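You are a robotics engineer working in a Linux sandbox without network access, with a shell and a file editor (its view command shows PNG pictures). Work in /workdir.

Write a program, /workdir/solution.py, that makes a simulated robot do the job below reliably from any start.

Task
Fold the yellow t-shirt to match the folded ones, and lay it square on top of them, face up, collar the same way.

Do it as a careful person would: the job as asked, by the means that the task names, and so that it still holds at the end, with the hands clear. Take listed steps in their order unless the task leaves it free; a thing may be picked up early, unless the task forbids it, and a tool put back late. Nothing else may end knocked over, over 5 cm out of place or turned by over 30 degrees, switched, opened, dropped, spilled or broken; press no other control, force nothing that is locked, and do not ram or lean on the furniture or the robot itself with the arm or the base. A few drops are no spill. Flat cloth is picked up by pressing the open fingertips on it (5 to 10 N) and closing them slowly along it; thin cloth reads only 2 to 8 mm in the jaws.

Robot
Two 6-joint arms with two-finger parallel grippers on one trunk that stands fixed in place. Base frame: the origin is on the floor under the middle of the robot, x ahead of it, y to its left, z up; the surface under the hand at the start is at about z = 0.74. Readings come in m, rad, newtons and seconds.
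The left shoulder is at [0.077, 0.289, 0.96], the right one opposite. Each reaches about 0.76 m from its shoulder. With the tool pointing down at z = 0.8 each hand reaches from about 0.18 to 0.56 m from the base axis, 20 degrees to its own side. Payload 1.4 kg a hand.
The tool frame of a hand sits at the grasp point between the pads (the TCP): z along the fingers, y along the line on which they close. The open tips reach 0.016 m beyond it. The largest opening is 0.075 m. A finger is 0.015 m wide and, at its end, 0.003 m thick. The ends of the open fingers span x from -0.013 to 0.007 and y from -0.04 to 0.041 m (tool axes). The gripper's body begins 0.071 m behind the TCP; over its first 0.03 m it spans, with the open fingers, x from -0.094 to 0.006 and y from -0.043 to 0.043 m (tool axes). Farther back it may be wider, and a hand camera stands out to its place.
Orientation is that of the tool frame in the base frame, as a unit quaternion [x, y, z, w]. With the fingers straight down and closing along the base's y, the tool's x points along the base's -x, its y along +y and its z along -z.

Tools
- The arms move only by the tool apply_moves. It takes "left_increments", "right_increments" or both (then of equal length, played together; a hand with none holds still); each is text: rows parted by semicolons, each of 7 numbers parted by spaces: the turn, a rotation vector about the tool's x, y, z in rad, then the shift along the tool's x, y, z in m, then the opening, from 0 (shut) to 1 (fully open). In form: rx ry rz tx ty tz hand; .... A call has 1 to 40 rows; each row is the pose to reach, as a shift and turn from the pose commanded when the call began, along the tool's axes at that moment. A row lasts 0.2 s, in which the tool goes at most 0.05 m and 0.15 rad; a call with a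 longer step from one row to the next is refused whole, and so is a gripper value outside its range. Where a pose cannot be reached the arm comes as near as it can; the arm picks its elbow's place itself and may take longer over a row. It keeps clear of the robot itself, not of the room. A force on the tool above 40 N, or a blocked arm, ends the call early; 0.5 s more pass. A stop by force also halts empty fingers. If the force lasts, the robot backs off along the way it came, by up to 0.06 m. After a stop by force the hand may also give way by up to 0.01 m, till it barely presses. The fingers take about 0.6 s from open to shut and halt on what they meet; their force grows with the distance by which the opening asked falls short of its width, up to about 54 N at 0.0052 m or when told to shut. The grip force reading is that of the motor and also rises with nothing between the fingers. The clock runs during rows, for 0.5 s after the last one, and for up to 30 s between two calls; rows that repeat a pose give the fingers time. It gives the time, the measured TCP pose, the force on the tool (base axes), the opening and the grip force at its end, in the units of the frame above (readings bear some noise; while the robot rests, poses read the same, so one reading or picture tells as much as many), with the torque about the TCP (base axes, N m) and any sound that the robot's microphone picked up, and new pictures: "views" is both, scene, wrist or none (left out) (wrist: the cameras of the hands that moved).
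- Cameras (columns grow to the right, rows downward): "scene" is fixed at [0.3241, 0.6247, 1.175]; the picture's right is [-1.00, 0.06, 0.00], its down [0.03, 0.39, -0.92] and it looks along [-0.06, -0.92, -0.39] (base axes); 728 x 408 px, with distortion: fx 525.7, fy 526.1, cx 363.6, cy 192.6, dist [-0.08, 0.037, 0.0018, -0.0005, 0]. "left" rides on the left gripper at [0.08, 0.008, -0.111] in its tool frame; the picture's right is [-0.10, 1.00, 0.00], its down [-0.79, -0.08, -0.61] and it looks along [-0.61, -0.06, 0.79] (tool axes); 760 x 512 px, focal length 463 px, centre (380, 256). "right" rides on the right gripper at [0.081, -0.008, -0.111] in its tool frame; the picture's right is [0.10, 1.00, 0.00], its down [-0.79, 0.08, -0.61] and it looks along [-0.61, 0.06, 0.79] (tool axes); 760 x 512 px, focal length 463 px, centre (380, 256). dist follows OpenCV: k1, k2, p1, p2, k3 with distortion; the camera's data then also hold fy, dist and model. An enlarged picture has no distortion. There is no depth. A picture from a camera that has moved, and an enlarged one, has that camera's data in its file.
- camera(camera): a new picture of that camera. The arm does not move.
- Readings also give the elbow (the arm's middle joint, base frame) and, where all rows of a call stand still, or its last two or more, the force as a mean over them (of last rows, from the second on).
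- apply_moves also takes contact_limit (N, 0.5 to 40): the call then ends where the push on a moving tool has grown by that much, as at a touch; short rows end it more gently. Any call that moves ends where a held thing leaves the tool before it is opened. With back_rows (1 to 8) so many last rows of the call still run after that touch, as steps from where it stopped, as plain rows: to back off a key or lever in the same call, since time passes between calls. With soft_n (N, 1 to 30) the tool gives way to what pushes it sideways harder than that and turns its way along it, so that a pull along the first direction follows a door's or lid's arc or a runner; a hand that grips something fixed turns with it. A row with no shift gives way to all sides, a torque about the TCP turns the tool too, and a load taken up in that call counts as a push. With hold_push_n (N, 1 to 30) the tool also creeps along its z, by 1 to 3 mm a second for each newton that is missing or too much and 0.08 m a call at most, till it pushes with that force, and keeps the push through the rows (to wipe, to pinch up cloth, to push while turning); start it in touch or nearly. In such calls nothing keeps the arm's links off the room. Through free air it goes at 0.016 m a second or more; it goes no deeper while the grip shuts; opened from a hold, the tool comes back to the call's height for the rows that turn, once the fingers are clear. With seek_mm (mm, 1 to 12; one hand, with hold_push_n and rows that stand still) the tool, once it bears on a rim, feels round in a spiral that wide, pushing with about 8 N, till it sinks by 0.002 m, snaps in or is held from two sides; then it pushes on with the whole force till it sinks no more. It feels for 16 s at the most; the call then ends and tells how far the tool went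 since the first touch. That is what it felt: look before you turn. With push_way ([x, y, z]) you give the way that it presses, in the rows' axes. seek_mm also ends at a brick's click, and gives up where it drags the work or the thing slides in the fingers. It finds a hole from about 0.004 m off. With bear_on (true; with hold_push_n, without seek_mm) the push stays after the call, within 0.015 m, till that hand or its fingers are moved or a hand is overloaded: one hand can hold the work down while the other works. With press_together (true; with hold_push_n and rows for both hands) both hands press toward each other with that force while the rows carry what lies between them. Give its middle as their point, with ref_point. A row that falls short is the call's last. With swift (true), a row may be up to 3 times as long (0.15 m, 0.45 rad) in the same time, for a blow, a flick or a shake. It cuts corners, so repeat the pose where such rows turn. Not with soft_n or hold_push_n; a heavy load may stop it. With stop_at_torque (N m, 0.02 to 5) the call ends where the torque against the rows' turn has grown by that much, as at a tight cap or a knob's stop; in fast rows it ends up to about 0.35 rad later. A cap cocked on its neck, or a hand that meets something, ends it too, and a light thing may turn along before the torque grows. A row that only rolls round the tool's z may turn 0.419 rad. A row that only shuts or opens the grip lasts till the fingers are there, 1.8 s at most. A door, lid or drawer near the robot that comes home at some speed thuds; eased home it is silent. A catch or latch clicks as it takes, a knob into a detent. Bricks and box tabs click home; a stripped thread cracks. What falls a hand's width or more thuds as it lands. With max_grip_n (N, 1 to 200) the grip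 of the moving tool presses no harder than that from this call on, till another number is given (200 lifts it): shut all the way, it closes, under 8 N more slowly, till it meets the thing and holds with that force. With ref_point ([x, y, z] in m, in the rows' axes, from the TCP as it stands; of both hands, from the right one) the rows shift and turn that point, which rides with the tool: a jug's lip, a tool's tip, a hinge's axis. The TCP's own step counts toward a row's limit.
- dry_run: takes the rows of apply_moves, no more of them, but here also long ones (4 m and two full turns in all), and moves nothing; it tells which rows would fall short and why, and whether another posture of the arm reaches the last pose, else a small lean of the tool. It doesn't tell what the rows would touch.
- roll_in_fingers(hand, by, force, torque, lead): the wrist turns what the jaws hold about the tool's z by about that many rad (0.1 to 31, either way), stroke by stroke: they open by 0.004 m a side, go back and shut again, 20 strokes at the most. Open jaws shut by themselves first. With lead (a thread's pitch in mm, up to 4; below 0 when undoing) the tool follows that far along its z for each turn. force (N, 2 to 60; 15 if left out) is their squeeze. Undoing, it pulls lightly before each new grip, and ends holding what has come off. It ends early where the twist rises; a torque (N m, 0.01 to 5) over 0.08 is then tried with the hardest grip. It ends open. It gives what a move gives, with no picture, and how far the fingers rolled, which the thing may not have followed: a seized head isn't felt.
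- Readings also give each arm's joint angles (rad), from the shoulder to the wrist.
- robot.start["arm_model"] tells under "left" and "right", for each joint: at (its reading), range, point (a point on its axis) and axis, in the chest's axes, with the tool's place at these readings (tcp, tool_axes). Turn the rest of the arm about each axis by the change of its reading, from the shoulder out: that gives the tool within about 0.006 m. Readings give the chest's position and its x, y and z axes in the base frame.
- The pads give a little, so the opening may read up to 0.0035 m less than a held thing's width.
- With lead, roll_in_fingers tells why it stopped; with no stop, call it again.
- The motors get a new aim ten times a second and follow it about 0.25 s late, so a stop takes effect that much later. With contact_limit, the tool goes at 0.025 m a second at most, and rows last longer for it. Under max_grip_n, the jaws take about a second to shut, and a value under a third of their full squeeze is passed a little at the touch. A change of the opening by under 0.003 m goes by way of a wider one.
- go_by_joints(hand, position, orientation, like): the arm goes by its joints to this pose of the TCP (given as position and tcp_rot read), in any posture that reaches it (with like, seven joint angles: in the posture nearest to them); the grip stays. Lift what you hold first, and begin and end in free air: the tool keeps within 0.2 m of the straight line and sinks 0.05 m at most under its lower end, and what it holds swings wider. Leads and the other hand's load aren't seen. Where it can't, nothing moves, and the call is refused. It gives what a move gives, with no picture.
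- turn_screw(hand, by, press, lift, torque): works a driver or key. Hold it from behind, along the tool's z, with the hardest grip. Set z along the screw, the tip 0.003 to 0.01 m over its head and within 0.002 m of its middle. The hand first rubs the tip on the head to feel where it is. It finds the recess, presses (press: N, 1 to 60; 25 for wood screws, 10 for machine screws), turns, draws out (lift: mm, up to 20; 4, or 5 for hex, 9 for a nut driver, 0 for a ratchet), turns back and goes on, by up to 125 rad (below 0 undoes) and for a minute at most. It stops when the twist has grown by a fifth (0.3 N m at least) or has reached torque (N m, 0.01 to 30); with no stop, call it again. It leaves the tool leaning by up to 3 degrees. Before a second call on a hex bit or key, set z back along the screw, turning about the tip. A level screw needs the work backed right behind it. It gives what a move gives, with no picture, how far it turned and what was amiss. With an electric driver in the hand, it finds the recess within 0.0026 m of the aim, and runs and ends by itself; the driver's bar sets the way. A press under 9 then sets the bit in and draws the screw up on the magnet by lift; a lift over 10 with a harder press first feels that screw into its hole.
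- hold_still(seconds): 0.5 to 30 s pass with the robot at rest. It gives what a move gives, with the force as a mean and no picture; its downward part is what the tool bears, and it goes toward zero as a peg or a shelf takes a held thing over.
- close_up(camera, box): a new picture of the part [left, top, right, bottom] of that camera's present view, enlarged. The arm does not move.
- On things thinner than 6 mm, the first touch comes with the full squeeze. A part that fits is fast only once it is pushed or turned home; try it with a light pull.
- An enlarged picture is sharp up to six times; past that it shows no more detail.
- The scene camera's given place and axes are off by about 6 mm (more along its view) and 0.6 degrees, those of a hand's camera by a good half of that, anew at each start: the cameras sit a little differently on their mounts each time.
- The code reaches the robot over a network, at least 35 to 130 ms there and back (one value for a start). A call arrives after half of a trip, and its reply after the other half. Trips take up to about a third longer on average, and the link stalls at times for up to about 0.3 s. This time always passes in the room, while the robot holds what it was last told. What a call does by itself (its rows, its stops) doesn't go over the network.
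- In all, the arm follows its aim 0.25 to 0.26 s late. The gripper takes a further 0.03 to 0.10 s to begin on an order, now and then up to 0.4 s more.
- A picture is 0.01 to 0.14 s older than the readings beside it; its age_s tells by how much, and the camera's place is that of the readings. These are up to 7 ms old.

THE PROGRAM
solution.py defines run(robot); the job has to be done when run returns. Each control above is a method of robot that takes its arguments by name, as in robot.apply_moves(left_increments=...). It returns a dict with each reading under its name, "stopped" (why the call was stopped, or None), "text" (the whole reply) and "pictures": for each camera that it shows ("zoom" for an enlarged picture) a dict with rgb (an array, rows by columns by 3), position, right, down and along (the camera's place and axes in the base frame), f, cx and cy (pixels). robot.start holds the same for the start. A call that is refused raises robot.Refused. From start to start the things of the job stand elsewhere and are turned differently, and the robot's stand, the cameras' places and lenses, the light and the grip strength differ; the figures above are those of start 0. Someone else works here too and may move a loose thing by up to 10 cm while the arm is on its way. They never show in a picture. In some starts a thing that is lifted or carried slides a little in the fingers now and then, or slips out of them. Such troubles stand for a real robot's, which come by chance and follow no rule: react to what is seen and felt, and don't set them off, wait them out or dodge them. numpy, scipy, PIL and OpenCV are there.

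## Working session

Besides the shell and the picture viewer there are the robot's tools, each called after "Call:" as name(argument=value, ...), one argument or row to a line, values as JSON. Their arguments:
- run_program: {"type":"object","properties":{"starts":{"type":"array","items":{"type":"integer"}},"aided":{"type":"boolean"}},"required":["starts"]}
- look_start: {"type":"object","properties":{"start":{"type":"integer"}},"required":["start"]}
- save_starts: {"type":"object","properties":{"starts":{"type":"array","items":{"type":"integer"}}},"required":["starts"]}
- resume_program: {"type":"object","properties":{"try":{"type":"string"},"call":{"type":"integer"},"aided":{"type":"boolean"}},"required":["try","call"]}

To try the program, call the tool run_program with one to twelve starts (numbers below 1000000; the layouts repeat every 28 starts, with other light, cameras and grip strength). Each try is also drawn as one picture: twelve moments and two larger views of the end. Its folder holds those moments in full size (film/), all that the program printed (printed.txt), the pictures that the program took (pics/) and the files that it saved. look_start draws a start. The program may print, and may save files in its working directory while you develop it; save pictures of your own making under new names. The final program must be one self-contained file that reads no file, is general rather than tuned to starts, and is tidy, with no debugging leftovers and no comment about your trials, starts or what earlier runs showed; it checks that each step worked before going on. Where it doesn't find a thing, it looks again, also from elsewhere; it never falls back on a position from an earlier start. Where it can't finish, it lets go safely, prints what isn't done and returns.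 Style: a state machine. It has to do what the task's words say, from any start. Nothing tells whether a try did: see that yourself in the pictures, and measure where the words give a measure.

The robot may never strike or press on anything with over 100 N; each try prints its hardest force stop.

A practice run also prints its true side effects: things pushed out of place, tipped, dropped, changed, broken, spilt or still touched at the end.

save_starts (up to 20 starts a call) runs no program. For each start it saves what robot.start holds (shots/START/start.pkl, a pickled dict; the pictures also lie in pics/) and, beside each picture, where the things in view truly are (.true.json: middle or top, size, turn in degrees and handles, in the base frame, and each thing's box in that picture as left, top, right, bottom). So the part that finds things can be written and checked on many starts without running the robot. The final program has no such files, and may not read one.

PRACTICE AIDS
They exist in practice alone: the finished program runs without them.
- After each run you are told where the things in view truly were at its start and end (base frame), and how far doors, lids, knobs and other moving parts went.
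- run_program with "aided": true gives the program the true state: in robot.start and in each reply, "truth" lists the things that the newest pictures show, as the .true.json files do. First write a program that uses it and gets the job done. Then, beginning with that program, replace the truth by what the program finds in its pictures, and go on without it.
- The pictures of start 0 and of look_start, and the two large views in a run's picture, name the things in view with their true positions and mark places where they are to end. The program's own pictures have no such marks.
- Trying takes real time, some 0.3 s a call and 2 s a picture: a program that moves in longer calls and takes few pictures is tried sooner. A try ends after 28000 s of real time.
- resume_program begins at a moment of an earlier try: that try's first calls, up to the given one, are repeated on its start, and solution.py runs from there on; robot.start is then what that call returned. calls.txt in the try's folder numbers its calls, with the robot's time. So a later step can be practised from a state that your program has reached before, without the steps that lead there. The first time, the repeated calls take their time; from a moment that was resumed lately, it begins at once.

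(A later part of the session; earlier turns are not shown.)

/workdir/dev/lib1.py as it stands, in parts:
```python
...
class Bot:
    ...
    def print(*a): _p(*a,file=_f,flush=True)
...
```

```bash
cd /workdir; cat src/a_geometry.py src/d_motion.py; cat dev/build.sh dev/hooks.py
```

```text
"""Fold the yellow t-shirt and lay it on the stack of folded ones.

The hand cameras find the shirt and calibrate both arms on its outline. Both
hands lift it and lay it down with its sides folded under, as a strip. The left
hand lifts the strip by its middle, which halves it, and lays it on the stack.
The cloth is measured after every step, and what is seen decides the next state.
"""
from collections import namedtuple

import cv2
import numpy as np
from scipy.optimize import least_squares
from scipy.spatial.transform import Rotation

TABLE = 0.74
STACK_TOP = TABLE + 0.042
SIDES = {"left": 1, "right": -1}

# The flat shirt's outline: metres from the middle of its hem, along and across it.
HALF_SHIRT = np.array([(0, 0.1665), (0.263, 0.1665), (0.2485, 0.2042), (0.341, 0.2626),
                       (0.395, 0.168), (0.436, 0.066), (0.445, 0.052), (0.4325, 0.024)])
SHIRT = np.vstack([HALF_SHIRT, HALF_SHIRT[::-1] * (1, -1)])


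class Mishap(Exception):
    """A step did not go as it should."""


class Blocked(Mishap):
    """The robot would not follow a planned move."""


# ---------------------------------------------------------------- geometry

class Patch(namedtuple("Patch", "x y heading length width", defaults=(0.0, 0.0))):
    """A place on the table; its heading (rad) points the way the collar does."""

    @property
    def axes(self):
        c, s = np.cos(self.heading), np.sin(self.heading)
        return np.array([[c, s], [-s, c]])

    def at(self, along, across=0.0):
        return np.array([self.x, self.y]) + np.array([along, across]) @ self.axes

    def local(self, points):
        return (np.asarray(points) - (self.x, self.y)) @ self.axes.T

    def outline(self):
        return np.array([(-1, 1), (1, 1), (1, -1), (-1, -1)]) * (self.length / 2, self.width / 2)


def outline_distance(points, polygon):
    """Signed distance from each point to the polygon's edge."""
    edges = np.roll(polygon, -1, axis=0) - polygon
    offsets = points[..., None, :] - polygon
    share = np.clip((offsets * edges).sum(-1) / (edges ** 2).sum(-1), 0, 1)
    gaps = np.linalg.norm(offsets - share[..., None] * edges, axis=-1)
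    signs = np.sign(offsets[..., 1] * edges[:, 0] - offsets[..., 0] * edges[:, 1])
    return np.take_along_axis(gaps * signs, gaps.argmin(-1)[..., None], -1)[..., 0]


def wrap(angle):
    return (angle + np.pi) % (2 * np.pi) - np.pi


def turn(axis, angle):
    """Rotation matrices about the x (0), y (1) or z (2) axis."""
    i, j = (axis + 1) % 3, (axis + 2) % 3
    matrix = np.zeros(np.shape(angle) + (3, 3))
    matrix[..., axis, axis] = 1
    matrix[..., i, i] = matrix[..., j, j] = np.cos(angle)
    matrix[..., j, i] = np.sin(angle)
    matrix[..., i, j] = -np.sin(angle)
    return matrix


def minimise(residuals, guess, **options):
    """Least squares for a function that takes many trial vectors at once."""
    nudges = 1e-5 * np.eye(len(guess))

    def jacobian(x):
        values = residuals(np.vstack([x, x + nudges]))
        return (values[1:] - values[0]).T / 1e-5

    return least_squares(lambda x: residuals(x[None])[0], guess, jacobian, **options)


# ---------------------------------------------------------------- motion

PRESS = 7.0
LEAST_HOLD = 0.0015
MOST_ROWS = 40


def raised(goals, height):
    return {name: pose + (0, 0, height, 0, 0, 0) for name, pose in goals.items()}


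def replanned(move):
    """Plan a move anew, with more room to spare, as long as the robot finds it blocked."""
    def attempt(hands, *args, **options):
        for hands.planner.spare in (0.0, 0.008, 0.016, 0.03):
            try:
                return move(hands, *args, **options)
            except Blocked:
                continue
        raise Mishap("there is no clear way for the arms")
    return attempt


class Hands:
    """Moves both arms, and keeps track of what they were told."""

    def __init__(self, robot):
        self.robot, self.readings = robot, robot.start
        self.arms = {name: Arm(name, robot.start) for name in SIDES}
        self.planner = Planner(self.arms)

    def aims(self):
        return {name: arm.aim for name, arm in self.arms.items()}

    def pose(self, name):
        arm = self.arms[name]
        return arm.pose(arm.joints(self.readings))

    def lags(self):
        """How far friction holds each joint short of its aim."""
        return {name: arm.aim - arm.joints(self.readings) for name, arm in self.arms.items()}

    def views(self):
        return [View(arm, self.readings, self.readings["pictures"][name])
                for name, arm in self.arms.items() if name in self.readings["pictures"]]

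    def play(self, names, steps, views="none"):
        """Run steps of (posture, opening), cut into rows and calls of an allowed size."""
        rows, before = [], self.aims()
        for posture, opening in steps:
            count = 1 + int(max(self.row_size(name, before, posture) for name in names))
            for share in np.linspace(0, 1, count + 1)[1:]:
                rows.append(({name: before[name] + share * (posture[name] - before[name])
                              for name in names}, opening))
            before = posture
        samples = rows[::-(1 + len(rows) // MOST_ROWS)][::-1]
        if "fall short" in self.robot.dry_run(**self.increments(names, samples))["text"]:
            raise Blocked()
        while rows:
            batch, rows = rows[:MOST_ROWS], rows[MOST_ROWS:]
            self.call(names, batch, "none" if rows else views)

    def row_size(self, name, before, after):
        (p0, axes0), (p1, axes1) = (tool(SIDES[name], posture[name]) for posture in (before, after))
        return max(np.linalg.norm(p1 - p0) / 0.047,
                   Rotation.from_matrix(axes0.T @ axes1).magnitude() / 0.14)

    def increments(self, names, rows):
        """The rows as the robot takes them: from the present aim, in the tool's axes."""
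        texts = {}
        for name in names:
            origin, axes = tool(SIDES[name], self.arms[name].aim)
            points, frames = tool(SIDES[name], np.array([posture[name] for posture, _ in rows]))
            table = np.column_stack([Rotation.from_matrix(axes.T @ frames).as_rotvec(),
                                     (points - origin) @ axes,
                                     [opening / FULL_OPENING for _, opening in rows]])
            texts[name + "_increments"] = "; ".join(" ".join(f"{value:.5f}" for value in row)
                                                    for row in table)
        return texts

    def call(self, names, rows, views):
        self.readings = self.robot.apply_moves(**self.increments(names, rows), views=views)
        trouble = self.readings["stopped"]
        if not trouble and "out of reach" in self.readings["text"]:
            trouble = "a pose was out of reach"
        for name in names:
            arm = self.arms[name]
            arm.aim = arm.joints(self.readings) if trouble else rows[-1][0][name]
        if trouble:
            raise Mishap(trouble)

    @replanned
    def travel(self, goals, opening=FULL_OPENING, look=False):
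        """Move the empty hands through free air; with look, return their views."""
        path = self.planner.path(self.aims(), [goals], TRAVEL, 0.04)
        steps = [(posture, opening) for posture in path + path[-1:] * 2]
        self.play(list(goals), steps, "wrist" if look else "none")
        return self.views() if look else []

    @replanned
    def pinch(self, goals, opening, thickness):
        """Press the open fingertips on the cloth at the goals and close them along it."""
        names = list(goals)
        down = self.planner.path(self.aims(), [raised(goals, thickness + 0.015)], PINCH, 0.025)
        self.play(names, [(posture, opening) for posture in down])
        lags = self.lags()
        down = self.planner.path(self.aims(), [goals], PINCH, 0.012)

        def pressing(posture, force):
            return {name: posture[name] + lags[name] + self.arms[name].lean(posture[name], force)
                    for name in names}

        steps = [(pressing(posture, 0), opening) for posture in down]
        steps += [(pressing(down[-1], share * PRESS), opening) for share in (0.5, 1, 1)]
        steps += [(pressing(down[-1], PRESS + 0.3 * (row % 2)), max(0, opening - 0.01 * row))
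                  for row in range(1, int(opening / 0.01) + 4)]
        self.play(names, steps)
        self.check_hold(names)
        return down[-1]

    def check_hold(self, names):
        for name in names:
            if self.readings[name + "_gripper_width"] < LEAST_HOLD:
                raise Mishap(f"the {name} hand holds no cloth")

    @replanned
    def carry(self, start, waypoints):
        """Move the pinched cloth through the waypoints."""
        names = list(waypoints[0])
        path = self.planner.path(start, waypoints, CARRY, 0.03)
        self.play(names, [(posture, 0) for posture in [start] + path])
        self.check_hold(names)

    @replanned
    def let_go(self, names, opening):
        """Make up for the joints' lag, open the fingers and rise."""
        lags, here = self.lags(), self.aims()
        exact = {name: here[name] + lags[name] for name in names}
        goals = raised({name: self.arms[name].pose(here[name]) for name in names}, 0.09)
        steps = [(exact, 0), (exact, 0), (exact, opening)]
        steps += [(posture, opening) for posture in self.planner.path(here, [goals], CARRY, 0.03)]
        self.play(names, steps)


#!/bin/bash
# build.sh [variants.py] : dev build ; build.sh final : clean build
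cd /workdir
if [ "$1" = final ]; then cat src/[a-z]_*.py > solution.py; else cat src/[a-z]_*.py dev/hooks.py $1 > solution.py; fi
python3 -m py_compile solution.py && wc -l solution.py


# ======== dev hooks
import os, re, pickle, time, traceback
np.set_printoptions(precision=3, suppress=True, linewidth=200)
_m = re.search(r'start(\d+)', os.getcwd()); START = int(_m.group(1)) if _m else 0
_out = open('out.txt', 'w')
def _fmt(a):
    if isinstance(a, Patch): return 'Patch(%.3f %.3f %.1fdeg L%.3f W%.3f)' % (a.x, a.y, np.degrees(a.heading), a.length, a.width)
    if isinstance(a, (float, np.floating)): return '%.4f' % a
    return str(a)
def note(*a):
    s = ' '.join(_fmt(x) for x in a); _out.write('## ' + s + '\n'); _out.flush()
_REC = []
class _Proxy:
    def __init__(s, r): s._r = r; s.start = r.start; s.Refused = r.Refused; s.n = 0; s.keep(r.start, 'start')
    def keep(s, L, tag):
        d = {k: v for k, v in L.items() if k != 'pictures'}
        d['pictures'] = {c: {k: (cv2.imencode('.png', v)[1] if k == 'rgb' else v) for k, v in p.items()} for c, p in (L.get('pictures') or {}).items()}
        pickle.dump(d, open('r%03d.pkl' % s.n, 'wb'))
        T = L.get('truth')
        if T:
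            for t in (T['things'] if isinstance(T, dict) else T):
                if 'orange' not in t['name']: _out.write('   truth %s\n' % {k: v for k, v in t.items() if k in ('centre', 'corners', 'top_z', 'yaw')})
    def __getattr__(s, k):
        f = getattr(s._r, k)
        if k == 'dry_run':
            def d(**kw):
                L = f(**kw)
                if 'fall short' in L['text']: _out.write('   DRY ' + L['text'][:300] + '\n')
                return L
            return d
        def g(**kw):
            t0 = time.time(); L = f(**kw); s.n += 1
            who = [x.name for x in traceback.extract_stack()[:-1] if x.name not in ('play', 'call', 'run', '_run', 'attempt', '<listcomp>')][-2:]
            _out.write('[%d %s] t=%.1f real=%.0f %s\n' % (s.n, '/'.join(who), L.get('t', -1), time.time() - t0, L.get('stopped') or ''))
            for l in L['text'].split('\n'):
                if not l.startswith(('t:', 'left_', 'right_', 'chest', 'left joints', 'right joints')) and k == 'apply_moves': _out.write('   TEXT ' + l[:250] + '\n')
            if k == 'apply_moves' and _H and who[-1] != 'travel':
                for h in SIDES:
                    if h + '_increments' in kw:
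                        a = _H[0].arms[h]; p = a.pose(a.joints(L))
                        _out.write('   %s tip %s ang %s F %s w %.4f gf %.0f\n' % (h[0], p[:3], np.degrees(p[3:]).round(0), np.array(L[h + '_force']).round(1), L[h + '_gripper_width'], L[h + '_grasp_force']))
            s.keep(L, k); _out.flush()
            return L
        return g
_H = []
_hinit = Hands.__init__
def _hi(s, r): _hinit(s, r); _H.append(s)
Hands.__init__ = _hi
_cal = calibrate
def calibrate(arms, views, shirt):
    r = _cal(arms, views, shirt); pickle.dump({n: a.errors for n, a in arms.items()}, open('errors.pkl', 'wb')); return r
_run = run
def run(robot):
    variant(START)
    try: _run(_Proxy(robot))
    except Exception: _out.write(traceback.format_exc()); print('EXC', traceback.format_exc()[-300:])
    _out.flush()
def variant(s): pass
```

```bash
cd /workdir; cat src/b_arms.py src/c_vision.py
```

```text
# ---------------------------------------------------------------- arm model

JOINT_LOW = np.array([-2.45, -1.42, 0.60, -1.42, 0.35, -1.95])
JOINT_HIGH = np.array([2.45, 1.95, 2.90, 1.42, 2.80, 1.95])
STIFFNESS = np.array([80.0, 80.0, 80.0, 10.0, 10.0, 10.0])
FINGERTIPS = np.array([-0.003, 0, 0.016])
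FULL_OPENING = 0.075

# Balls that cover an arm: frame of the chain, place in that frame, radius. The fingers are last.
BALLS = np.array([
    (1, 0, 0, 0.066, 0.035), (1, 0, 0, 0.132, 0.035), (1, 0, 0, 0.198, 0.035), (2, 0, 0, 0, 0.06),
    (2, 0.04, 0, 0.047, 0.035), (2, 0.09, 0, 0.05, 0.035), (2, 0.14, 0, 0.054, 0.035),
    (2, 0.19, 0, 0.057, 0.035), (3, 0, 0, 0, 0.04), (3, 0, 0, -0.074, 0.04),
    (3, 0.045, 0, -0.074, 0.04), (6, -0.044, 0, -0.125, 0.04), (6, -0.044, 0, -0.08, 0.035),
    (6, 0.04, 0, -0.115, 0.01), (6, 0.081, 0, -0.126, 0.023),
    (6, -0.087, 0.047, -0.06, 0.019), (6, -0.087, -0.047, -0.06, 0.019),
    (6, 0, 0.054, -0.058, 0.014), (6, 0, -0.054, -0.058, 0.014),
    (6, 0, 0.044, -0.031, 0.014), (6, 0, -0.044, -0.031, 0.014),
    (6, 0, 0.037, 0.008, 0.01), (6, 0, -0.037, 0.008, 0.01)])
# The robot's platform and arm mounts, each with its lowest and highest point. The platform
# counts as higher than it is, since a pressing hand is aimed below where it stands.
BODY = ((Patch(0.035, 0.0, 0.0, 0.25, 0.87), 0.80, 0.885),
        (Patch(0.06, 0.3, 0.0, 0.124, 0.11), 0.85, 1.0),
        (Patch(0.06, -0.3, 0.0, 0.124, 0.11), 0.85, 1.0))

# A hand's pose is its fingertips' x, y, z, its yaw (0: the jaws close along y), its tilt
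# about the closing line, and that line's slope. These say how much each may give.
TRAVEL = np.array([0.006, 0.006, 0.004, 0.15, 0.25, 0.25])
CARRY = np.array([0.001, 0.001, 0.001, 0.15, 0.25, 0.25])
PINCH = np.array([0.001, 0.001, 0.001, 0.15, 0.25, 0.01])


def chain(side, joints):
    """Origins and axes of the six joints' frames and, last, of the tool."""
    links = (((0.06, 0.3 * side, 0.96), 2, -side, 0), ((0.02, 0, 0), 1, 1, 0),
             ((0, 0, 0.264), 1, 1, np.pi / 2), ((0.245, 0, 0.06), 1, 1, np.pi / 2),
             ((0, 0, -0.074), 0, side, np.pi / 2), ((0, 0, 0), 2, side, 0))
    origin = np.zeros(joints.shape[:-1] + (3,))
    axes, origins, frames = np.eye(3), [], []
    for index, (shift, axis, sign, zero) in enumerate(links):
        origin = origin + axes @ shift
        axes = axes @ turn(axis, sign * (joints[..., index] - zero))
        origins.append(origin)
        frames.append(axes)
    frames.append(axes * (-1, 1, -1))
    origins.append(origin + frames[-1] @ (0.044, 0, 0.1663))
    return np.stack(origins, -2), np.stack(frames, -3)


def tool(side, joints):
    origins, frames = chain(side, joints)
    return origins[..., -1, :], frames[..., -1, :, :]


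def balls(side, joints):
    origins, frames = chain(side, joints)
    link = BALLS[:, 0].astype(int)
    return origins[..., link, :] + (frames[..., link, :, :] * BALLS[:, None, 1:4]).sum(-1)


class Arm:
    """One arm: where it was told to be, and how its readings differ from the truth."""

    def __init__(self, name, readings):
        self.name, self.side = name, SIDES[name]
        self.errors = np.zeros(12)
        self.aim = self.joints(readings)
        self.opening = FULL_OPENING

    def joints(self, readings):
        return np.array(readings[self.name + "_joint angles"])[[0, 1, 3, 4, 5, 6]]

    def pose(self, joints):
        point, axes = tool(self.side, joints + self.errors[:6])
        angles = (np.arctan2(-axes[..., 0, 1], axes[..., 1, 1]),
                  np.arctan2(-axes[..., 2, 0], -axes[..., 2, 2]), np.arcsin(axes[..., 2, 1]))
        return np.concatenate([point + axes @ FINGERTIPS, np.stack(angles, -1)], -1)

    def lean(self, joints, force):
        """The change of aim that makes the soft joints press down with this force."""
        heights = self.pose(np.vstack([joints, joints + 1e-5 * np.eye(6)]))[:, 2]
        return -force * (heights[1:] - heights[0]) / 1e-5 / STIFFNESS


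def box_distance(points, patch, low, high):
    """Distance from points to an upright box that stands on the patch."""
    flat = np.abs(patch.local(points[..., :2])) - (patch.length / 2, patch.width / 2)
    rise = np.maximum(points[..., 2:] - high, low - points[..., 2:])
    return np.linalg.norm(np.maximum(np.concatenate([flat, rise], -1), 0), axis=-1)


def hand_at(point, height, yaw, tilt=0.0, slope=0.0):
    return np.array([point[0], point[1], height, yaw, tilt, slope])


class Planner:
    """Finds postures that bring the fingertips where they are wanted with the arms clear."""

    def __init__(self, arms):
        self.arms = arms
        self.stack, self.wall, self.spare = None, np.inf, 0.0

    def crowding(self, joints):
        """By how much the arms come too near each other, the robot or the room (m)."""
        radius = BALLS[:, 4]
        left, right = (balls(side, joints[name]) for name, side in SIDES.items())
        apart = np.linalg.norm(left[..., None, :] - right[..., None, :, :], axis=-1)
        lacks = [0.05 + self.spare + radius - (apart - radius).min(-1)]
        for arm, read in zip(self.arms.values(), (left, right)):
            true = balls(arm.side, joints[arm.name] + arm.errors[:6])
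            room = np.min([box_distance(read, *part) for part in BODY], axis=0)
            lacks.append((0.01 + self.spare + radius - room)[..., 8:])
            lacks.append((true[..., 0] + radius - self.wall)[..., 8:])
            lacks.append((TABLE + 0.015 + radius - true[..., 2])[..., :-4])
            if self.stack:
                room = box_distance(true, self.stack, TABLE, STACK_TOP)
                lacks.append((0.015 + radius - room)[..., :-4])
        return np.maximum(np.concatenate(lacks, -1), 0)

    def posture(self, before, goals, give):
        """Joint angles, near those before, for the hands' goal poses."""
        names = list(goals)

        def residuals(trials):
            joints = {name: np.tile(angles, (len(trials), 1)) for name, angles in before.items()}
            joints.update(zip(names, np.split(trials, len(names), axis=1)))
            terms = [self.crowding(joints) / 0.002]
            for name in names:
                error = self.arms[name].pose(joints[name]) - goals[name]
                error[:, 3] = wrap(error[:, 3])
                terms += [error / give, (joints[name] - before[name]) / 0.6]
            return np.concatenate(terms, axis=1)

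        low, high = np.tile(JOINT_LOW, len(names)), np.tile(JOINT_HIGH, len(names))
        guess = np.clip(np.concatenate([before[name] for name in names]), low + 1e-4, high - 1e-4)
        best = minimise(residuals, guess, bounds=(low, high), ftol=1e-3, max_nfev=30).x
        return {**before, **dict(zip(names, np.split(best, len(names))))}

    def path(self, start, waypoints, give, stride):
        """Postures along straight lines through the waypoints, each {hand: pose}."""
        postures = [start]
        last = {name: self.arms[name].pose(start[name]) for name in waypoints[0]}
        limit = np.array([stride] * 3 + [0.12] * 3)
        for goals in waypoints:
            span = max(np.linalg.norm((goals[name] - last[name]) / limit) for name in goals)
            for share in np.linspace(0, 1, int(span) + 2)[1:]:
                between = {name: last[name] + share * (goals[name] - last[name]) for name in goals}
                postures.append(self.posture(postures[-1], between, give))
            last = goals
        return postures[1:]


# ---------------------------------------------------------------- vision

HIDDEN, BARE, YELLOW, TEAL = range(4)
CELL = 0.002
GRID = np.stack(np.meshgrid(np.arange(0.08, 0.86, CELL), np.arange(-0.5, 0.7, CELL),
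                            indexing="ij"), -1)
# Spread of an arm's errors: six joint offsets, then its camera's shift and turn.
ERROR_SPREAD = np.array([0.015, 0.025, 0.035, 0.045, 0.04, 0.04] + [0.003] * 3 + [0.007] * 3)


def grow(mask, size):
    return cv2.dilate(mask.astype(np.uint8), np.ones((size, size), np.uint8)) > 0


def shrink(mask, size):
    return ~grow(~mask, size)


def sort_colours(rgb):
    """Label each pixel; the grey fingers serve as the white balance."""
    image = cv2.GaussianBlur(rgb.astype(np.float32), (3, 3), 0) + 2
    red, green = np.log(image[..., 0] / image[..., 1]), np.log(image[..., 1] / image[..., 2])
    fingers = (np.abs(red) < 0.18) & (np.abs(green) < 0.18) & (image.max(-1) < 140)
    fingers[:len(fingers) // 2] = False
    if fingers.any():
        red, green = red - np.median(red[fingers]), green - np.median(green[fingers])
    labels = np.full(red.shape, BARE, np.uint8)
    for label, mask in ((TEAL, red < -0.22), (YELLOW, (green > 0.52) & (red < 0.28))):
        labels[shrink(grow(grow(shrink(mask, 3), 3), 9), 9)] = label
    labels[grow(shrink((np.abs(red) < 0.12) & (np.abs(green) < 0.16), 5), 13)] = HIDDEN
    return labels


class View:
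    """One picture of a hand's camera, with the posture that it was taken in."""

    def __init__(self, arm, readings, picture):
        self.arm, self.joints = arm, arm.joints(readings)
        self.labels = sort_colours(picture["rgb"])
        self.focal, self.centre = picture["f"], np.array([picture["cx"], picture["cy"]]) - 0.5
        point, axes = tool(arm.side, self.joints)
        self.place = axes.T @ (np.array(picture["position"]) - point)
        self.axes = axes.T @ np.array([picture["right"], picture["down"], picture["along"]]).T

    def camera(self, errors):
        """The camera's true place and axes, given the arm's errors."""
        point, axes = tool(self.arm.side, self.joints + errors[..., :6])
        place = point + (axes @ (self.place + errors[..., 6:9])[..., None])[..., 0]
        return place, axes @ Rotation.from_rotvec(errors[..., 9:]).as_matrix() @ self.axes

    def edge_rays(self, colour, count=120):
        """Rays through the border between this colour and the bare table."""
        border = (self.labels == colour) & grow(self.labels == BARE, 3)
        pixels = np.argwhere(border)[:, ::-1]
        pixels = pixels[np.random.default_rng(0).permutation(len(pixels))[:count]]
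        return np.column_stack([(pixels - self.centre) / self.focal, np.ones(len(pixels))])

    def from_above(self, height):
        """The labels of the grid's cells at this height; glancing sights count as hidden."""
        place, axes = self.camera(self.arm.errors)
        seen = (GRID - place[:2]) @ axes[:2] + (height - place[2]) * axes[2]
        pixels = seen[..., :2] / np.maximum(seen[..., 2:], 1e-3) * self.focal + self.centre
        pixels[np.linalg.norm(GRID - place[:2], axis=-1) > 1.3 * (place[2] - height)] = -5
        pixels = np.clip(pixels, -5, 5000).astype(np.float32)
        return cv2.remap(self.labels, pixels[..., 0], pixels[..., 1], cv2.INTER_NEAREST,
                         borderValue=HIDDEN)


class Footprint:
    """What several views agree on as the ground plan of a coloured thing."""

    def __init__(self, views, colour, height, cover=HIDDEN):
        plans = np.array([view.from_above(height) for view in views])
        free = ~np.isin(plans, (colour, cover, HIDDEN)).all(0)
        found = grow(shrink((plans == colour).any(0) & ~free, 3), 3)
        contours = cv2.findContours(found.astype(np.uint8), cv2.RETR_EXTERNAL,
                                    cv2.CHAIN_APPROX_NONE)[0]
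        if not contours:
            raise Mishap("nothing of that colour is in view")
        contour = max(contours, key=cv2.contourArea)
        self.mask = cv2.fillPoly(np.zeros(found.shape, np.uint8), [contour], 1) > 0
        self.height, self.area = height, self.mask.sum() * CELL ** 2
        rows, columns = contour[:, 0, ::-1].T
        real = grow(free, 5)[rows, columns]
        self.edge, self.whole = GRID[rows, columns][real], real.mean()
        self.middle = GRID[self.mask].mean(0)

    def fit(self, guess, outline, spread=0.004):
        """The patch whose outline lies best on the edge, and the usual gap that is left."""
        def gaps(numbers):
            patch = Patch(*numbers, *guess[len(numbers):])
            return outline_distance(patch.local(self.edge), outline(patch))

        numbers = np.array(guess if outline is Patch.outline else guess[:3])
        for scale in (0.02, spread):
            numbers = least_squares(gaps, numbers, loss="soft_l1", f_scale=scale, x_scale=0.01).x
        return Patch(*numbers, *guess[len(numbers):]), np.percentile(np.abs(gaps(numbers)), 80)

    def rectangle(self, heading):
        """The rectangle that lies best on the edge, headed about this way."""
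        spans = Patch(*self.middle, heading).local(GRID[self.mask]).std(0) * 12 ** 0.5
        return self.fit(Patch(*self.middle, heading, *spans), Patch.outline)


def calibrate(arms, views, shirt):
    """Fit both arms' errors and the flat shirt's place to its outline in all views."""
    sights = [(view, view.edge_rays(YELLOW)) for view in views]
    sights = [(view, rays) for view, rays in sights if len(rays) > 20]
    slots = {"left": slice(3, 15), "right": slice(15, 27)}

    def misses(trials):
        """Pixels by which the outline misses the edges of each view."""
        result = []
        for view, rays in sights:
            place, axes = view.camera(trials[:, slots[view.arm.name]])
            ways = rays @ axes.transpose(0, 2, 1)
            depth = (TABLE + 0.003 - place[:, 2:]) / np.minimum(ways[..., 2], -0.1)
            points = place[:, None, :2] + ways[..., :2] * depth[..., None] - trials[:, None, :2]
            points = points @ turn(2, trials[:, 2])[:, :2, :2]
            result.append(outline_distance(points, SHIRT) / depth * view.focal)
        return np.concatenate(result, axis=1)

    def residuals(trials, scale):
        miss = misses(trials) / scale
        softened = np.sign(miss) * np.sqrt(np.log1p(miss ** 2))
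        return np.concatenate([0.3 * softened, trials[:, 3:] / np.tile(ERROR_SPREAD, 2)], axis=1)

    if {view.arm.name for view, _ in sights} != set(arms):
        raise Mishap("a hand's camera does not see the shirt")
    numbers = np.concatenate([shirt[:3], np.zeros(24)])
    for scale in (40, 12, 4):
        numbers = minimise(lambda trials: residuals(trials, scale), numbers, x_scale=0.01,
                           ftol=1e-4, max_nfev=25).x
    if np.percentile(np.abs(misses(numbers[None])), 80) > 8:
        raise Mishap("the shirt's outline does not fit")
    for name, arm in arms.items():
        arm.errors = numbers[slots[name]]
    return Patch(*numbers[:3])
```

View /workdir/start0/pics/000_scene.png

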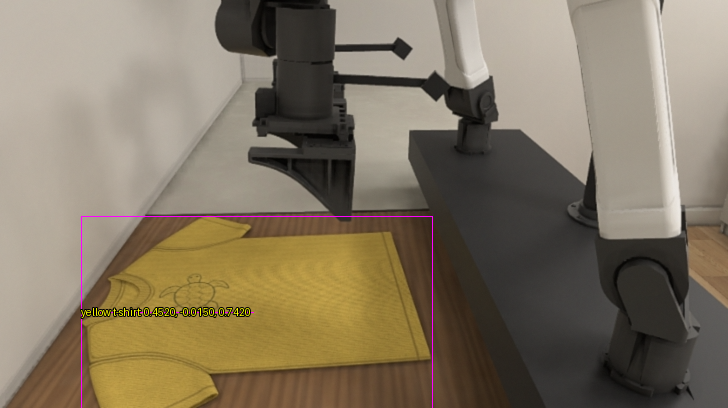

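```bash
cd /workdir; cat dev/tv.py; cat dev/mont.py; ls runs/012_start1009 runs/012_start1009/film runs/012_start1009/pics; cat runs/012_start1009/out.txt; cat old/src_011/e_job.py
```

```text
"""tv.py run [starts] : top-view mosaics of every look group of a run"""
import sys,glob,pickle,re,os
exec(''.join(open('/workdir/src/'+f).read() for f in ('a_geometry.py','b_arms.py','c_vision.py')))
TR=pickle.load(open('/workdir/dev/truth.pkl','rb'))
def load(d,n):
    L=pickle.load(open(f'{d}/r{n:03d}.pkl','rb'))
    for p in L['pictures'].values(): p['rgb']=cv2.imdecode(p['rgb'],-1)
    return L
def views(d,ns,arms):
    V=[]
    for n in ns:
        L=load(d,n)
        for h in SIDES:
            if h in L['pictures']:
                v=View(arms[h],L,L['pictures'][h]); v.rgb=L['pictures'][h]['rgb']; V.append(v)
    return V
def getarms(d):
    L=load(d,0); arms={n:Arm(n,L) for n in SIDES}
    if os.path.exists(d+'/errors.pkl'):
        for n,e in pickle.load(open(d+'/errors.pkl','rb')).items(): arms[n].errors=e
    return arms
def mosaic(V,patch,z,half=(0.16,0.16),res=0.001):
    G=np.stack(np.meshgrid(np.arange(half[0],-half[0],-res),np.arange(half[1],-half[1],-res),indexing='ij'),-1)@patch.axes+patch.at(0)
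    out=np.zeros(G.shape[:2]+(3,),np.float32); W=np.zeros(G.shape[:2],np.float32)+1e-12
    for v in V:
        place,axes=v.camera(v.arm.errors); seen=(G-place[:2])@axes[:2]+(z-place[2])*axes[2]
        px=np.clip(seen[...,:2]/np.maximum(seen[...,2:],1e-3)*v.focal+v.centre,-5,5000).astype(np.float32)
        lab=cv2.remap(v.labels,px[...,0],px[...,1],cv2.INTER_NEAREST,borderValue=0); im=cv2.remap(v.rgb,px[...,0],px[...,1],cv2.INTER_LINEAR).astype(np.float32)
        g=(np.abs(np.log((v.rgb[...,0]+2.)/(v.rgb[...,2]+2.)))<0.3)&(v.rgb.max(-1)<140); g[:256]=0
        wb=np.median(v.rgb[g],0); im*=wb.mean()/wb; y=v.rgb[v.labels==YELLOW]
        if len(y): im*=200/np.median(y[:,0]*wb.mean()/wb[0])
        w=np.where(lab==0,1e-9,np.exp(-np.linalg.norm(G-place[:2],axis=-1)/0.008*0.3)+1e-8); out+=im*w[...,None]; W+=w
    return np.clip(out/W[...,None],0,255).astype(np.uint8)[...,::-1].copy()
def groups(d):
    G=[];cur=[]
    for l in open(d+'/out.txt'):
        m=re.match(r'\[(\d+) (\w+)/(\w+)\]',l)
        if m:
            if m[3]=='travel' and m[2] in('measure','check','find_stack','inspect','stack_views'): cur.append(int(m[1]))
            else: cur=[]
        m=re.match(r'## (measure|final|stack) Patch\((\S+) (\S+) (\S+)deg L(\S+) W(\S+)\)',l)
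        if m: G.append((m[1],cur,Patch(float(m[2]),float(m[3]),np.radians(float(m[4])),float(m[5]),float(m[6])))); cur=[]
    return G
def truths(d,n):
    T=load(d,n).get('truth')
    if not T: return None
    T=T['things'] if isinstance(T,dict) else T
    return ([t for t in T if 'yellow' in t['name']]+[None])[0]
if __name__=='__main__':
    run=sys.argv[1]; ds=[f'/workdir/runs/{run}_start{s}' for s in sys.argv[2:]] or sorted(glob.glob(f'/workdir/runs/{run}_start*'),key=lambda d:int(d.split('start')[1]))
    cols=[]
    for d in ds:
        arms=getarms(d); tiles=[]; S=None
        for kind,ns,p in groups(d):
            if kind=='stack': S=p; continue
            V=views(d,ns,arms); long=p.length>0.3; half=(0.24 if long else 0.16,0.155)
            im=mosaic(V,S if kind=='final' else p,STACK_TOP+0.015 if kind=='final' else TABLE+(0.01 if long else 0.02),half)
            c=np.array([half[1],half[0]])*1000; l=0.43 if long else S.length
            cv2.rectangle(im,(c-[S.width*500,l*500]).astype(int),(c+[S.width*500,l*500]).astype(int),(255,0,0),1)
            t=truths(d,ns[-1]); cv2.putText(im,'%s L%.0f W%.0f %s'%(d.split('start')[1],p.length*1000,p.width*1000,'z%.0f'%((t['top_z']-(STACK_TOP if kind=='final' else TABLE))*1000) if t else ''),(2,16),0,0.55,(255,255,255),2)
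            if kind=='final': cv2.putText(im,'%.0f %.0f %.0fdeg'%(p.x*1000,p.y*1000,np.degrees(p.heading)),(2,im.shape[0]-6),0,0.55,(255,255,255),2)
            tiles.append(im)
        if tiles: cols.append(np.vstack(tiles))
    H=max(c.shape[0] for c in cols); cols=[np.pad(c,((0,H-c.shape[0]),(0,4),(0,0))) for c in cols]
    for k in range(0,len(cols),6): cv2.imwrite('/workdir/dev/m%s.png'%('' if k==0 else k//6+1),np.hstack(cols[k:k+6]))
import sys,cv2,numpy as np,glob
out=sys.argv[1]; cols=int(sys.argv[2]); w=int(sys.argv[3]); fs=sys.argv[4:]
ims=[]
for f in fs:
    im=cv2.imread(f); h=int(w*0.62)
    s=min(w/im.shape[1],h/im.shape[0]); im=cv2.resize(im,None,fx=s,fy=s,interpolation=cv2.INTER_AREA)
    c=np.zeros((h,w,3),np.uint8); c[:im.shape[0],:im.shape[1]]=im[:h,:w]
    cv2.putText(c,f.split('/')[-1][:-4],(4,16),0,0.55,(0,0,255),2); ims.append(c)
while len(ims)%cols: ims.append(ims[0]*0)
cv2.imwrite(out,np.vstack([np.hstack(ims[i:i+cols]) for i in range(0,len(ims),cols)]))
runs/012_start1009:
calls.txt
errors.pkl
film
film.png
out.txt
pics
printed.txt
r000.pkl
r001.pkl
r002.pkl
r003.pkl
r004.pkl
r005.pkl
r006.pkl
r007.pkl
r008.pkl
r009.pkl
r010.pkl
r011.pkl
r012.pkl
r013.pkl
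r014.pkl
r015.pkl
r016.pkl
r017.pkl
r018.pkl
r019.pkl
r020.pkl
r021.pkl
r022.pkl
r023.pkl
r024.pkl
r025.pkl
r026.pkl
solution.py

runs/012_start1009/film:
00_0s.png
01_7s.png
02_19s.png
03_25s.png
04_36s.png
05_47s.png
06_62s.png
07_68s.png
08_82s.png
09_93s.png
10_105s.png
11_105s.png

runs/012_start1009/pics:
000_left.json
000_left.png
000_right.json
000_right.png
000_scene.json
000_scene.png
002_left.json
002_left.png
002_right.json
002_right.png
004_left.json
004_left.png
004_right.json
004_right.png
007_left.json
007_left.png
007_right.json
007_right.png
009_left.json
009_left.png
009_right.json
009_right.png
012_left.json
012_left.png
015_left.json
015_left.png
017_left.json
017_left.png
020_left.json
020_left.png
020_right.json
020_right.png
033_left.json
033_left.png
033_right.json
033_right.png
036_left.json
036_left.png
036_right.json
036_right.png
041_left.json
041_left.png
043_left.json
043_left.png
046_left.json
046_left.png
048_left.json
048_left.png
061_left.json
061_left.png
064_left.json
064_left.png
066_left.json
066_left.png
[1 survey/travel] t=2.8 real=4 
[2 survey/travel] t=6.7 real=6 
[3 survey/travel] t=10.0 real=6 
[4 survey/travel] t=13.3 real=7 
## shirt Patch(0.184 0.018 4.3deg L0.000 W0.000) [-1.1  0.6  0.8  2.   1.   0.3 -4.6  0.3 -0.3] [ 0.6  0.  -0.2 -1.1 -1.7  1.3  0.4 -2.4 -2.1]
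[5 stack_views/travel] t=18.8 real=5 
[6 stack_views/travel] t=20.7 real=4 
[7 stack_views/travel] t=24.7 real=7 
## stack Patch(0.285 0.433 -0.6deg L0.208 W0.173) 0.0034 1.0000 0.0364
[8 fold_sides/travel] t=30.6 real=11 
[9 fold_sides/pinch] t=32.6 real=3 
   l tip [0.558 0.129 0.77 ] ang [ 4. 28. -1.] F [-3.   2.2  3. ] w 0.0349 gf 0
   r tip [0.204 0.094 0.764] ang [  4. -15.  -1.] F [-5.3 -8.8  2.3] w 0.0350 gf 0
[10 fold_sides/pinch] t=35.8 real=105 
   l tip [0.556 0.124 0.738] ang [10. 29.  0.] F [-1.6  1.9 10.1] w 0.0029 gf 57
   r tip [0.206 0.11  0.748] ang [  9. -23.   2.] F [-6.  -9.2 11.1] w 0.0031 gf 43
[11 fold_sides/carry] t=47.0 real=212 
   l tip [0.549 0.129 0.744] ang [ 6. 21.  5.] F [10.5 -6.6 -0.3] w 0.0028 gf 57
   r tip [0.206 0.109 0.755] ang [  4. -18.   5.] F [-5.6 -8.3  1.4] w 0.0030 gf 42
[12 fold_sides/let_go] t=49.3 real=50 
   l tip [0.558 0.133 0.831] ang [ 6. 25.  2.] F [-1.3  0.3 -3.2] w 0.0349 gf 0
   r tip [0.205 0.112 0.837] ang [  4. -18.   8.] F [4.6 5.9 0.3] w 0.0352 gf 0
[13 measure/travel] t=55.1 real=10 
[14 measure/travel] t=58.2 real=7 
## measure Patch(0.396 0.044 2.6deg L0.422 W0.165) 0.0050 0.9646 0.0704
[15 lay_on_stack/travel] t=62.1 real=3 
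[16 stack_views/travel] t=66.5 real=6 
[17 stack_views/travel] t=68.4 real=4 
[18 stack_views/travel] t=72.3 real=5 
## stack Patch(0.286 0.431 -0.1deg L0.207 W0.170) 0.0030 1.0000 0.0357
[19 lay_on_stack/travel] t=76.8 real=7 
[20 lay_on_stack/pinch] t=78.3 real=1 
   l tip [0.384 0.052 0.771] ang [-88.   0.  -1.] F [-5.1  6.4  0. ] w 0.0747 gf 0
[21 lay_on_stack/pinch] t=82.3 real=111 
   l tip [0.393 0.041 0.737] ang [-87.   1.  -0.] F [-2.1  3.9  6.5] w 0.0065 gf 25
[22 lay_on_stack/carry] t=92.6 real=229 
   l tip [0.218 0.427 0.801] ang [-88.  -3.  -7.] F [ 0.8 -1.2  1.9] w 0.0060 gf 24
[23 lay_on_stack/let_go] t=94.9 real=51 
   l tip [0.217 0.434 0.881] ang [-88.  -5.  -7.] F [-0.2  0.3 -2.3] w 0.0402 gf 0
[24 stack_views/travel] t=99.2 real=6 
[25 stack_views/travel] t=101.1 real=3 
[26 stack_views/travel] t=105.1 real=4 
## final Patch(0.031 -0.006 -9.0deg L0.187 W0.181) 0.0210 1.0000 0.0326
# ---------------------------------------------------------------- the job

QUARTER = np.pi / 2
PARKED = hand_at((0.30, -0.22), 0.94, 0.3)

# Where the hands look at the flat shirt from: along, across, height, yaw, tilt (left hand).
SURVEY_POSES = ((0.02, 0.12, 0.94, 0.0, 0.0), (0.11, 0.25, 0.92, -1.2, 0.0),
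                (0.23, 0.15, 0.87, -0.35, 0.35), (0.10, 0.15, 0.92, 0.45, 0.0))

P = dict(side_v=0.078, side_far=0.38, side_near=0.025, side_w=0.035, top_far=-0.015, top_near=0.012,
         half_u=0.205, half_v=0.06, half_w=0.05, half_end=-0.155, half_z=0.015, half_top=0.18,
         edge_in=0.008, edge_w=0.04, lay_end=0.015, lay_z=0.02, lay_far=0.25, lay_slope=0.0,
         slide_h=0.04, slide_over=0.0, slide_g=0.0, way="hang")


class Job:
    """The states; each one returns the next."""

    def __init__(self, robot):
        self.hands = Hands(robot)
        self.shirt = self.strip = self.packet = self.stack = None

    def survey(self):
        hands = self.hands
        views = hands.views()
        rough = Patch(*(Footprint(views, YELLOW, TABLE).middle - (0.24, 0)), 0.05)
        rough = calibrate(hands.arms, views, rough)
        for along, across, height, yaw, tilt in SURVEY_POSES:
            views += hands.travel([{name: hand_at(rough.at(along, side * across), height,
                                                  rough.heading + side * yaw, tilt)
                                    for name, side in SIDES.items()}], look=True)
        self.shirt = calibrate(hands.arms, views, rough)
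        note("shirt", self.shirt, *[np.r_[np.degrees(a.errors[:6]), a.errors[6:9] * 1000].round(1) for a in hands.arms.values()])
        self.find_stack(Footprint(views, TEAL, STACK_TOP).middle)
        return self.fold_sides

    def find_stack(self, middle):
        patch = Patch(*middle, 0.0, 0.23, 0.19)
        for _ in range(3):
            views = []
            for along in (-0.09, 0.02):
                views += self.hands.travel([{"left": hand_at(patch.at(along), 0.96, patch.heading)}], look=True)
            plan = Footprint(views, TEAL, STACK_TOP - 0.008)
            last, (patch, gap) = patch, plan.rectangle(patch.heading)
            note("stack", patch, gap, plan.whole, plan.area)
            if plan.whole > 0.8 and np.linalg.norm(patch.at(0) - last.at(0)) < 0.05:
                self.stack = self.hands.planner.stack = patch
                return
        raise Mishap("the stack is not in full view")

    def measure(self, patch):
        views = []
        for along in (-0.3 * patch.length, 0.3 * patch.length):
            views += self.hands.travel([{name: hand_at(patch.at(along, side * 0.15), 0.94,
                                                       patch.heading - side * 1.3)
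                                         for name, side in SIDES.items()}], look=True)
        plan = Footprint(views, YELLOW, TABLE + 0.008)
        patch, gap = plan.rectangle(patch.heading)
        note("measure", patch, gap, plan.whole, plan.area)
        return patch

    def fold_sides(self):
        hands, shirt = self.hands, self.shirt
        grips = {"left": (P["side_far"], 0.5, P["top_far"]), "right": (P["side_near"], -0.25, P["top_near"])}

        def line(across, height, skew=0):
            return {name: hand_at(shirt.at(along, across + skew * top), TABLE + height, shirt.heading, tilt)
                    for name, (along, tilt, top) in grips.items()}

        middle = np.clip(0.04 - shirt.at(0.22)[1], 0.0, 0.14)
        end = middle + 0.08
        start = P["side_v"]
        hands.travel([line(start, 0.10)], P["side_w"], look=True)
        held = hands.pinch(line(start, 0), P["side_w"], 0.005)
        hands.carry(held, [line(start, 0.16), line(end, 0.35, 1), line(end - 0.18, 0.17, 1),
                           line(end - 0.08, 0.09), line(end - 0.02, 0.03), line(end, 0.012)])
        hands.let_go(list(grips), P["side_w"])
        self.strip = self.measure(Patch(*shirt.at(0.22, middle), shirt.heading, 0.43, 0.19))
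        return {'direct': self.direct, 'single': self.single}.get(P['way'], self.halve)

    def halve(self):
        hands, strip = self.hands, self.strip
        fold = P["half_u"] - strip.length / 2

        def line(along, height):
            return {name: hand_at(strip.at(fold + along, side * P["half_v"]), TABLE + height,
                                  strip.heading - side * QUARTER, 0.55)
                    for name, side in SIDES.items()}

        hands.travel([line(0, 0.10)], P["half_w"], look=True)
        held = hands.pinch(line(0, 0), P["half_w"], 0.015)
        hands.carry(held, [line(0, 0.12), line(0.06, P["half_top"]), line(P["half_end"] + 0.035, 0.045), line(P["half_end"], P["half_z"])])
        hands.let_go(list(SIDES), P["half_w"])
        self.packet = self.measure(Patch(*strip.at(fold - 0.05), strip.heading, 0.22, 0.19))
        return self.slide if P['way'] == 'slide' else self.lay_on_stack

    def lay_on_stack(self):
        hands, packet = self.hands, self.packet
        hands.travel([{"right": hand_at((0.33, -0.17), 0.93, 1.1, 0.75)}])
        stack = self.stack

        def edge(patch, along, height, slope=0.0):
            return {"left": hand_at(patch.at(along - patch.length / 2), height, patch.heading - QUARTER, 0, slope)}

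        grip = P["edge_in"]
        hands.travel([edge(packet, grip, TABLE + 0.10)], P["edge_w"], look=True)
        held = hands.pinch(edge(packet, grip, TABLE), P["edge_w"], 0.025)
        end = P["lay_end"]
        hands.carry(held, [edge(packet, grip + 0.03, TABLE + 0.1), edge(packet, grip + 0.12, STACK_TOP + 0.25),
                           edge(stack, end + P["lay_far"], STACK_TOP + 0.25)])
        hands.robot.camera(camera="right")
        hands.carry(hands.aims(), [edge(stack, end + 0.03, STACK_TOP + 0.045, P["lay_slope"]),
                           edge(stack, end, STACK_TOP + P["lay_z"], P["lay_slope"])])
        hands.let_go(["left"], P["edge_w"])
        return self.check

    def direct(self):
        hands, strip, stack = self.hands, self.strip, self.stack
        fold = P["half_u"] - strip.length / 2

        def line(patch, along, height):
            return {name: hand_at(patch.at(along, side * P["half_v"]), height, patch.heading - side * QUARTER, 0.55)
                    for name, side in SIDES.items()}

        hands.travel([line(strip, fold, TABLE + 0.10)], P["half_w"], look=True)
        held = hands.pinch(line(strip, fold, TABLE), P["half_w"], 0.015)
        end = -stack.length / 2 + 0.01
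        hands.carry(held, [line(strip, fold, TABLE + 0.12), line(strip, fold + 0.03, STACK_TOP + 0.23), line(stack, 0.13, STACK_TOP + 0.23),
                           line(stack, end + 0.035, STACK_TOP + 0.045), line(stack, end, STACK_TOP + 0.015)])
        hands.let_go(list(SIDES), P["half_w"])
        hands.travel([{"right": PARKED, "left": hand_at(stack.at(-0.09), 0.98, stack.heading)}])
        return self.check

    def single(self):
        hands, strip, stack = self.hands, self.strip, self.stack
        fold = P["half_u"] - strip.length / 2
        hands.travel([{"right": hand_at((0.33, -0.17), 0.93, 1.1, 0.75)}])

        def line(patch, along, height):
            return {"left": hand_at(patch.at(along), height, patch.heading - QUARTER)}

        hands.travel([line(strip, fold, TABLE + 0.10)], P["half_w"], look=True)
        held = hands.pinch(line(strip, fold, TABLE), P["half_w"], 0.015)
        end = -stack.length / 2 + 0.01
        hands.carry(held, [line(strip, fold, TABLE + 0.12), line(strip, fold + 0.03, STACK_TOP + 0.24), line(stack, 0.14, STACK_TOP + 0.24)])
        hands.robot.camera(camera="right")
        hands.carry(hands.aims(), [line(stack, end + 0.035, STACK_TOP + 0.045), line(stack, end, STACK_TOP + 0.015)])
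        hands.let_go(["left"], P["half_w"])
        return self.check

    def slide(self):
        hands, packet, stack = self.hands, self.packet, self.stack
        hands.travel([{"right": hand_at((stack.x - 0.12, -0.1), 0.95, 1.1, 0.35)}])
        grip = packet.width / 2 - P["edge_in"]

        def edge(patch, across, height):
            return {"left": hand_at(patch.at(P["slide_g"], across), height, patch.heading)}

        hands.travel([edge(packet, grip, TABLE + 0.10)], P["edge_w"], look=True)
        held = hands.pinch(edge(packet, grip, TABLE), P["edge_w"], 0.03)
        high = STACK_TOP + P["slide_h"]
        for leg in ([edge(packet, grip + 0.02, TABLE + 0.04), edge(stack, -0.12, high)], [edge(stack, -0.03, high)],
                    [edge(stack, 0.04, high), edge(stack, grip + P["slide_over"], STACK_TOP + 0.015)]):
            hands.carry(held, leg)
            held = hands.aims()
            hands.robot.camera(camera="right")
        hands.let_go(["left"], P["edge_w"])
        hands.robot.camera(camera="right")
        return self.check

    def check(self):
        views, stack = [], self.stack
        for along in (-0.09, 0.02):
            views += self.hands.travel([{"left": hand_at(stack.at(along), 0.98, stack.heading)}], look=True)
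        views += self.hands.travel([{"left": hand_at(stack.at(0, 0.1), 0.98, stack.heading - 1.2)}], look=True)
        plan = Footprint(views, YELLOW, STACK_TOP + 0.012)
        patch, gap = plan.rectangle(stack.heading)
        note("final", Patch(*stack.local(patch.at(0)), patch.heading - stack.heading, patch.length, patch.width), gap, plan.whole, plan.area)
        return None


def run(robot):
    state = Job(robot).survey
    while state:
        state = state()
```

```bash
cd /workdir; python3 dev/tv.py 012; python3 -c "
import cv2,numpy as np
a=cv2.imread('dev/m.png');b=cv2.imread('dev/m2.png');print(a.shape,b.shape)"
```

```text
(800, 1884, 3) (800, 1884, 3)
```

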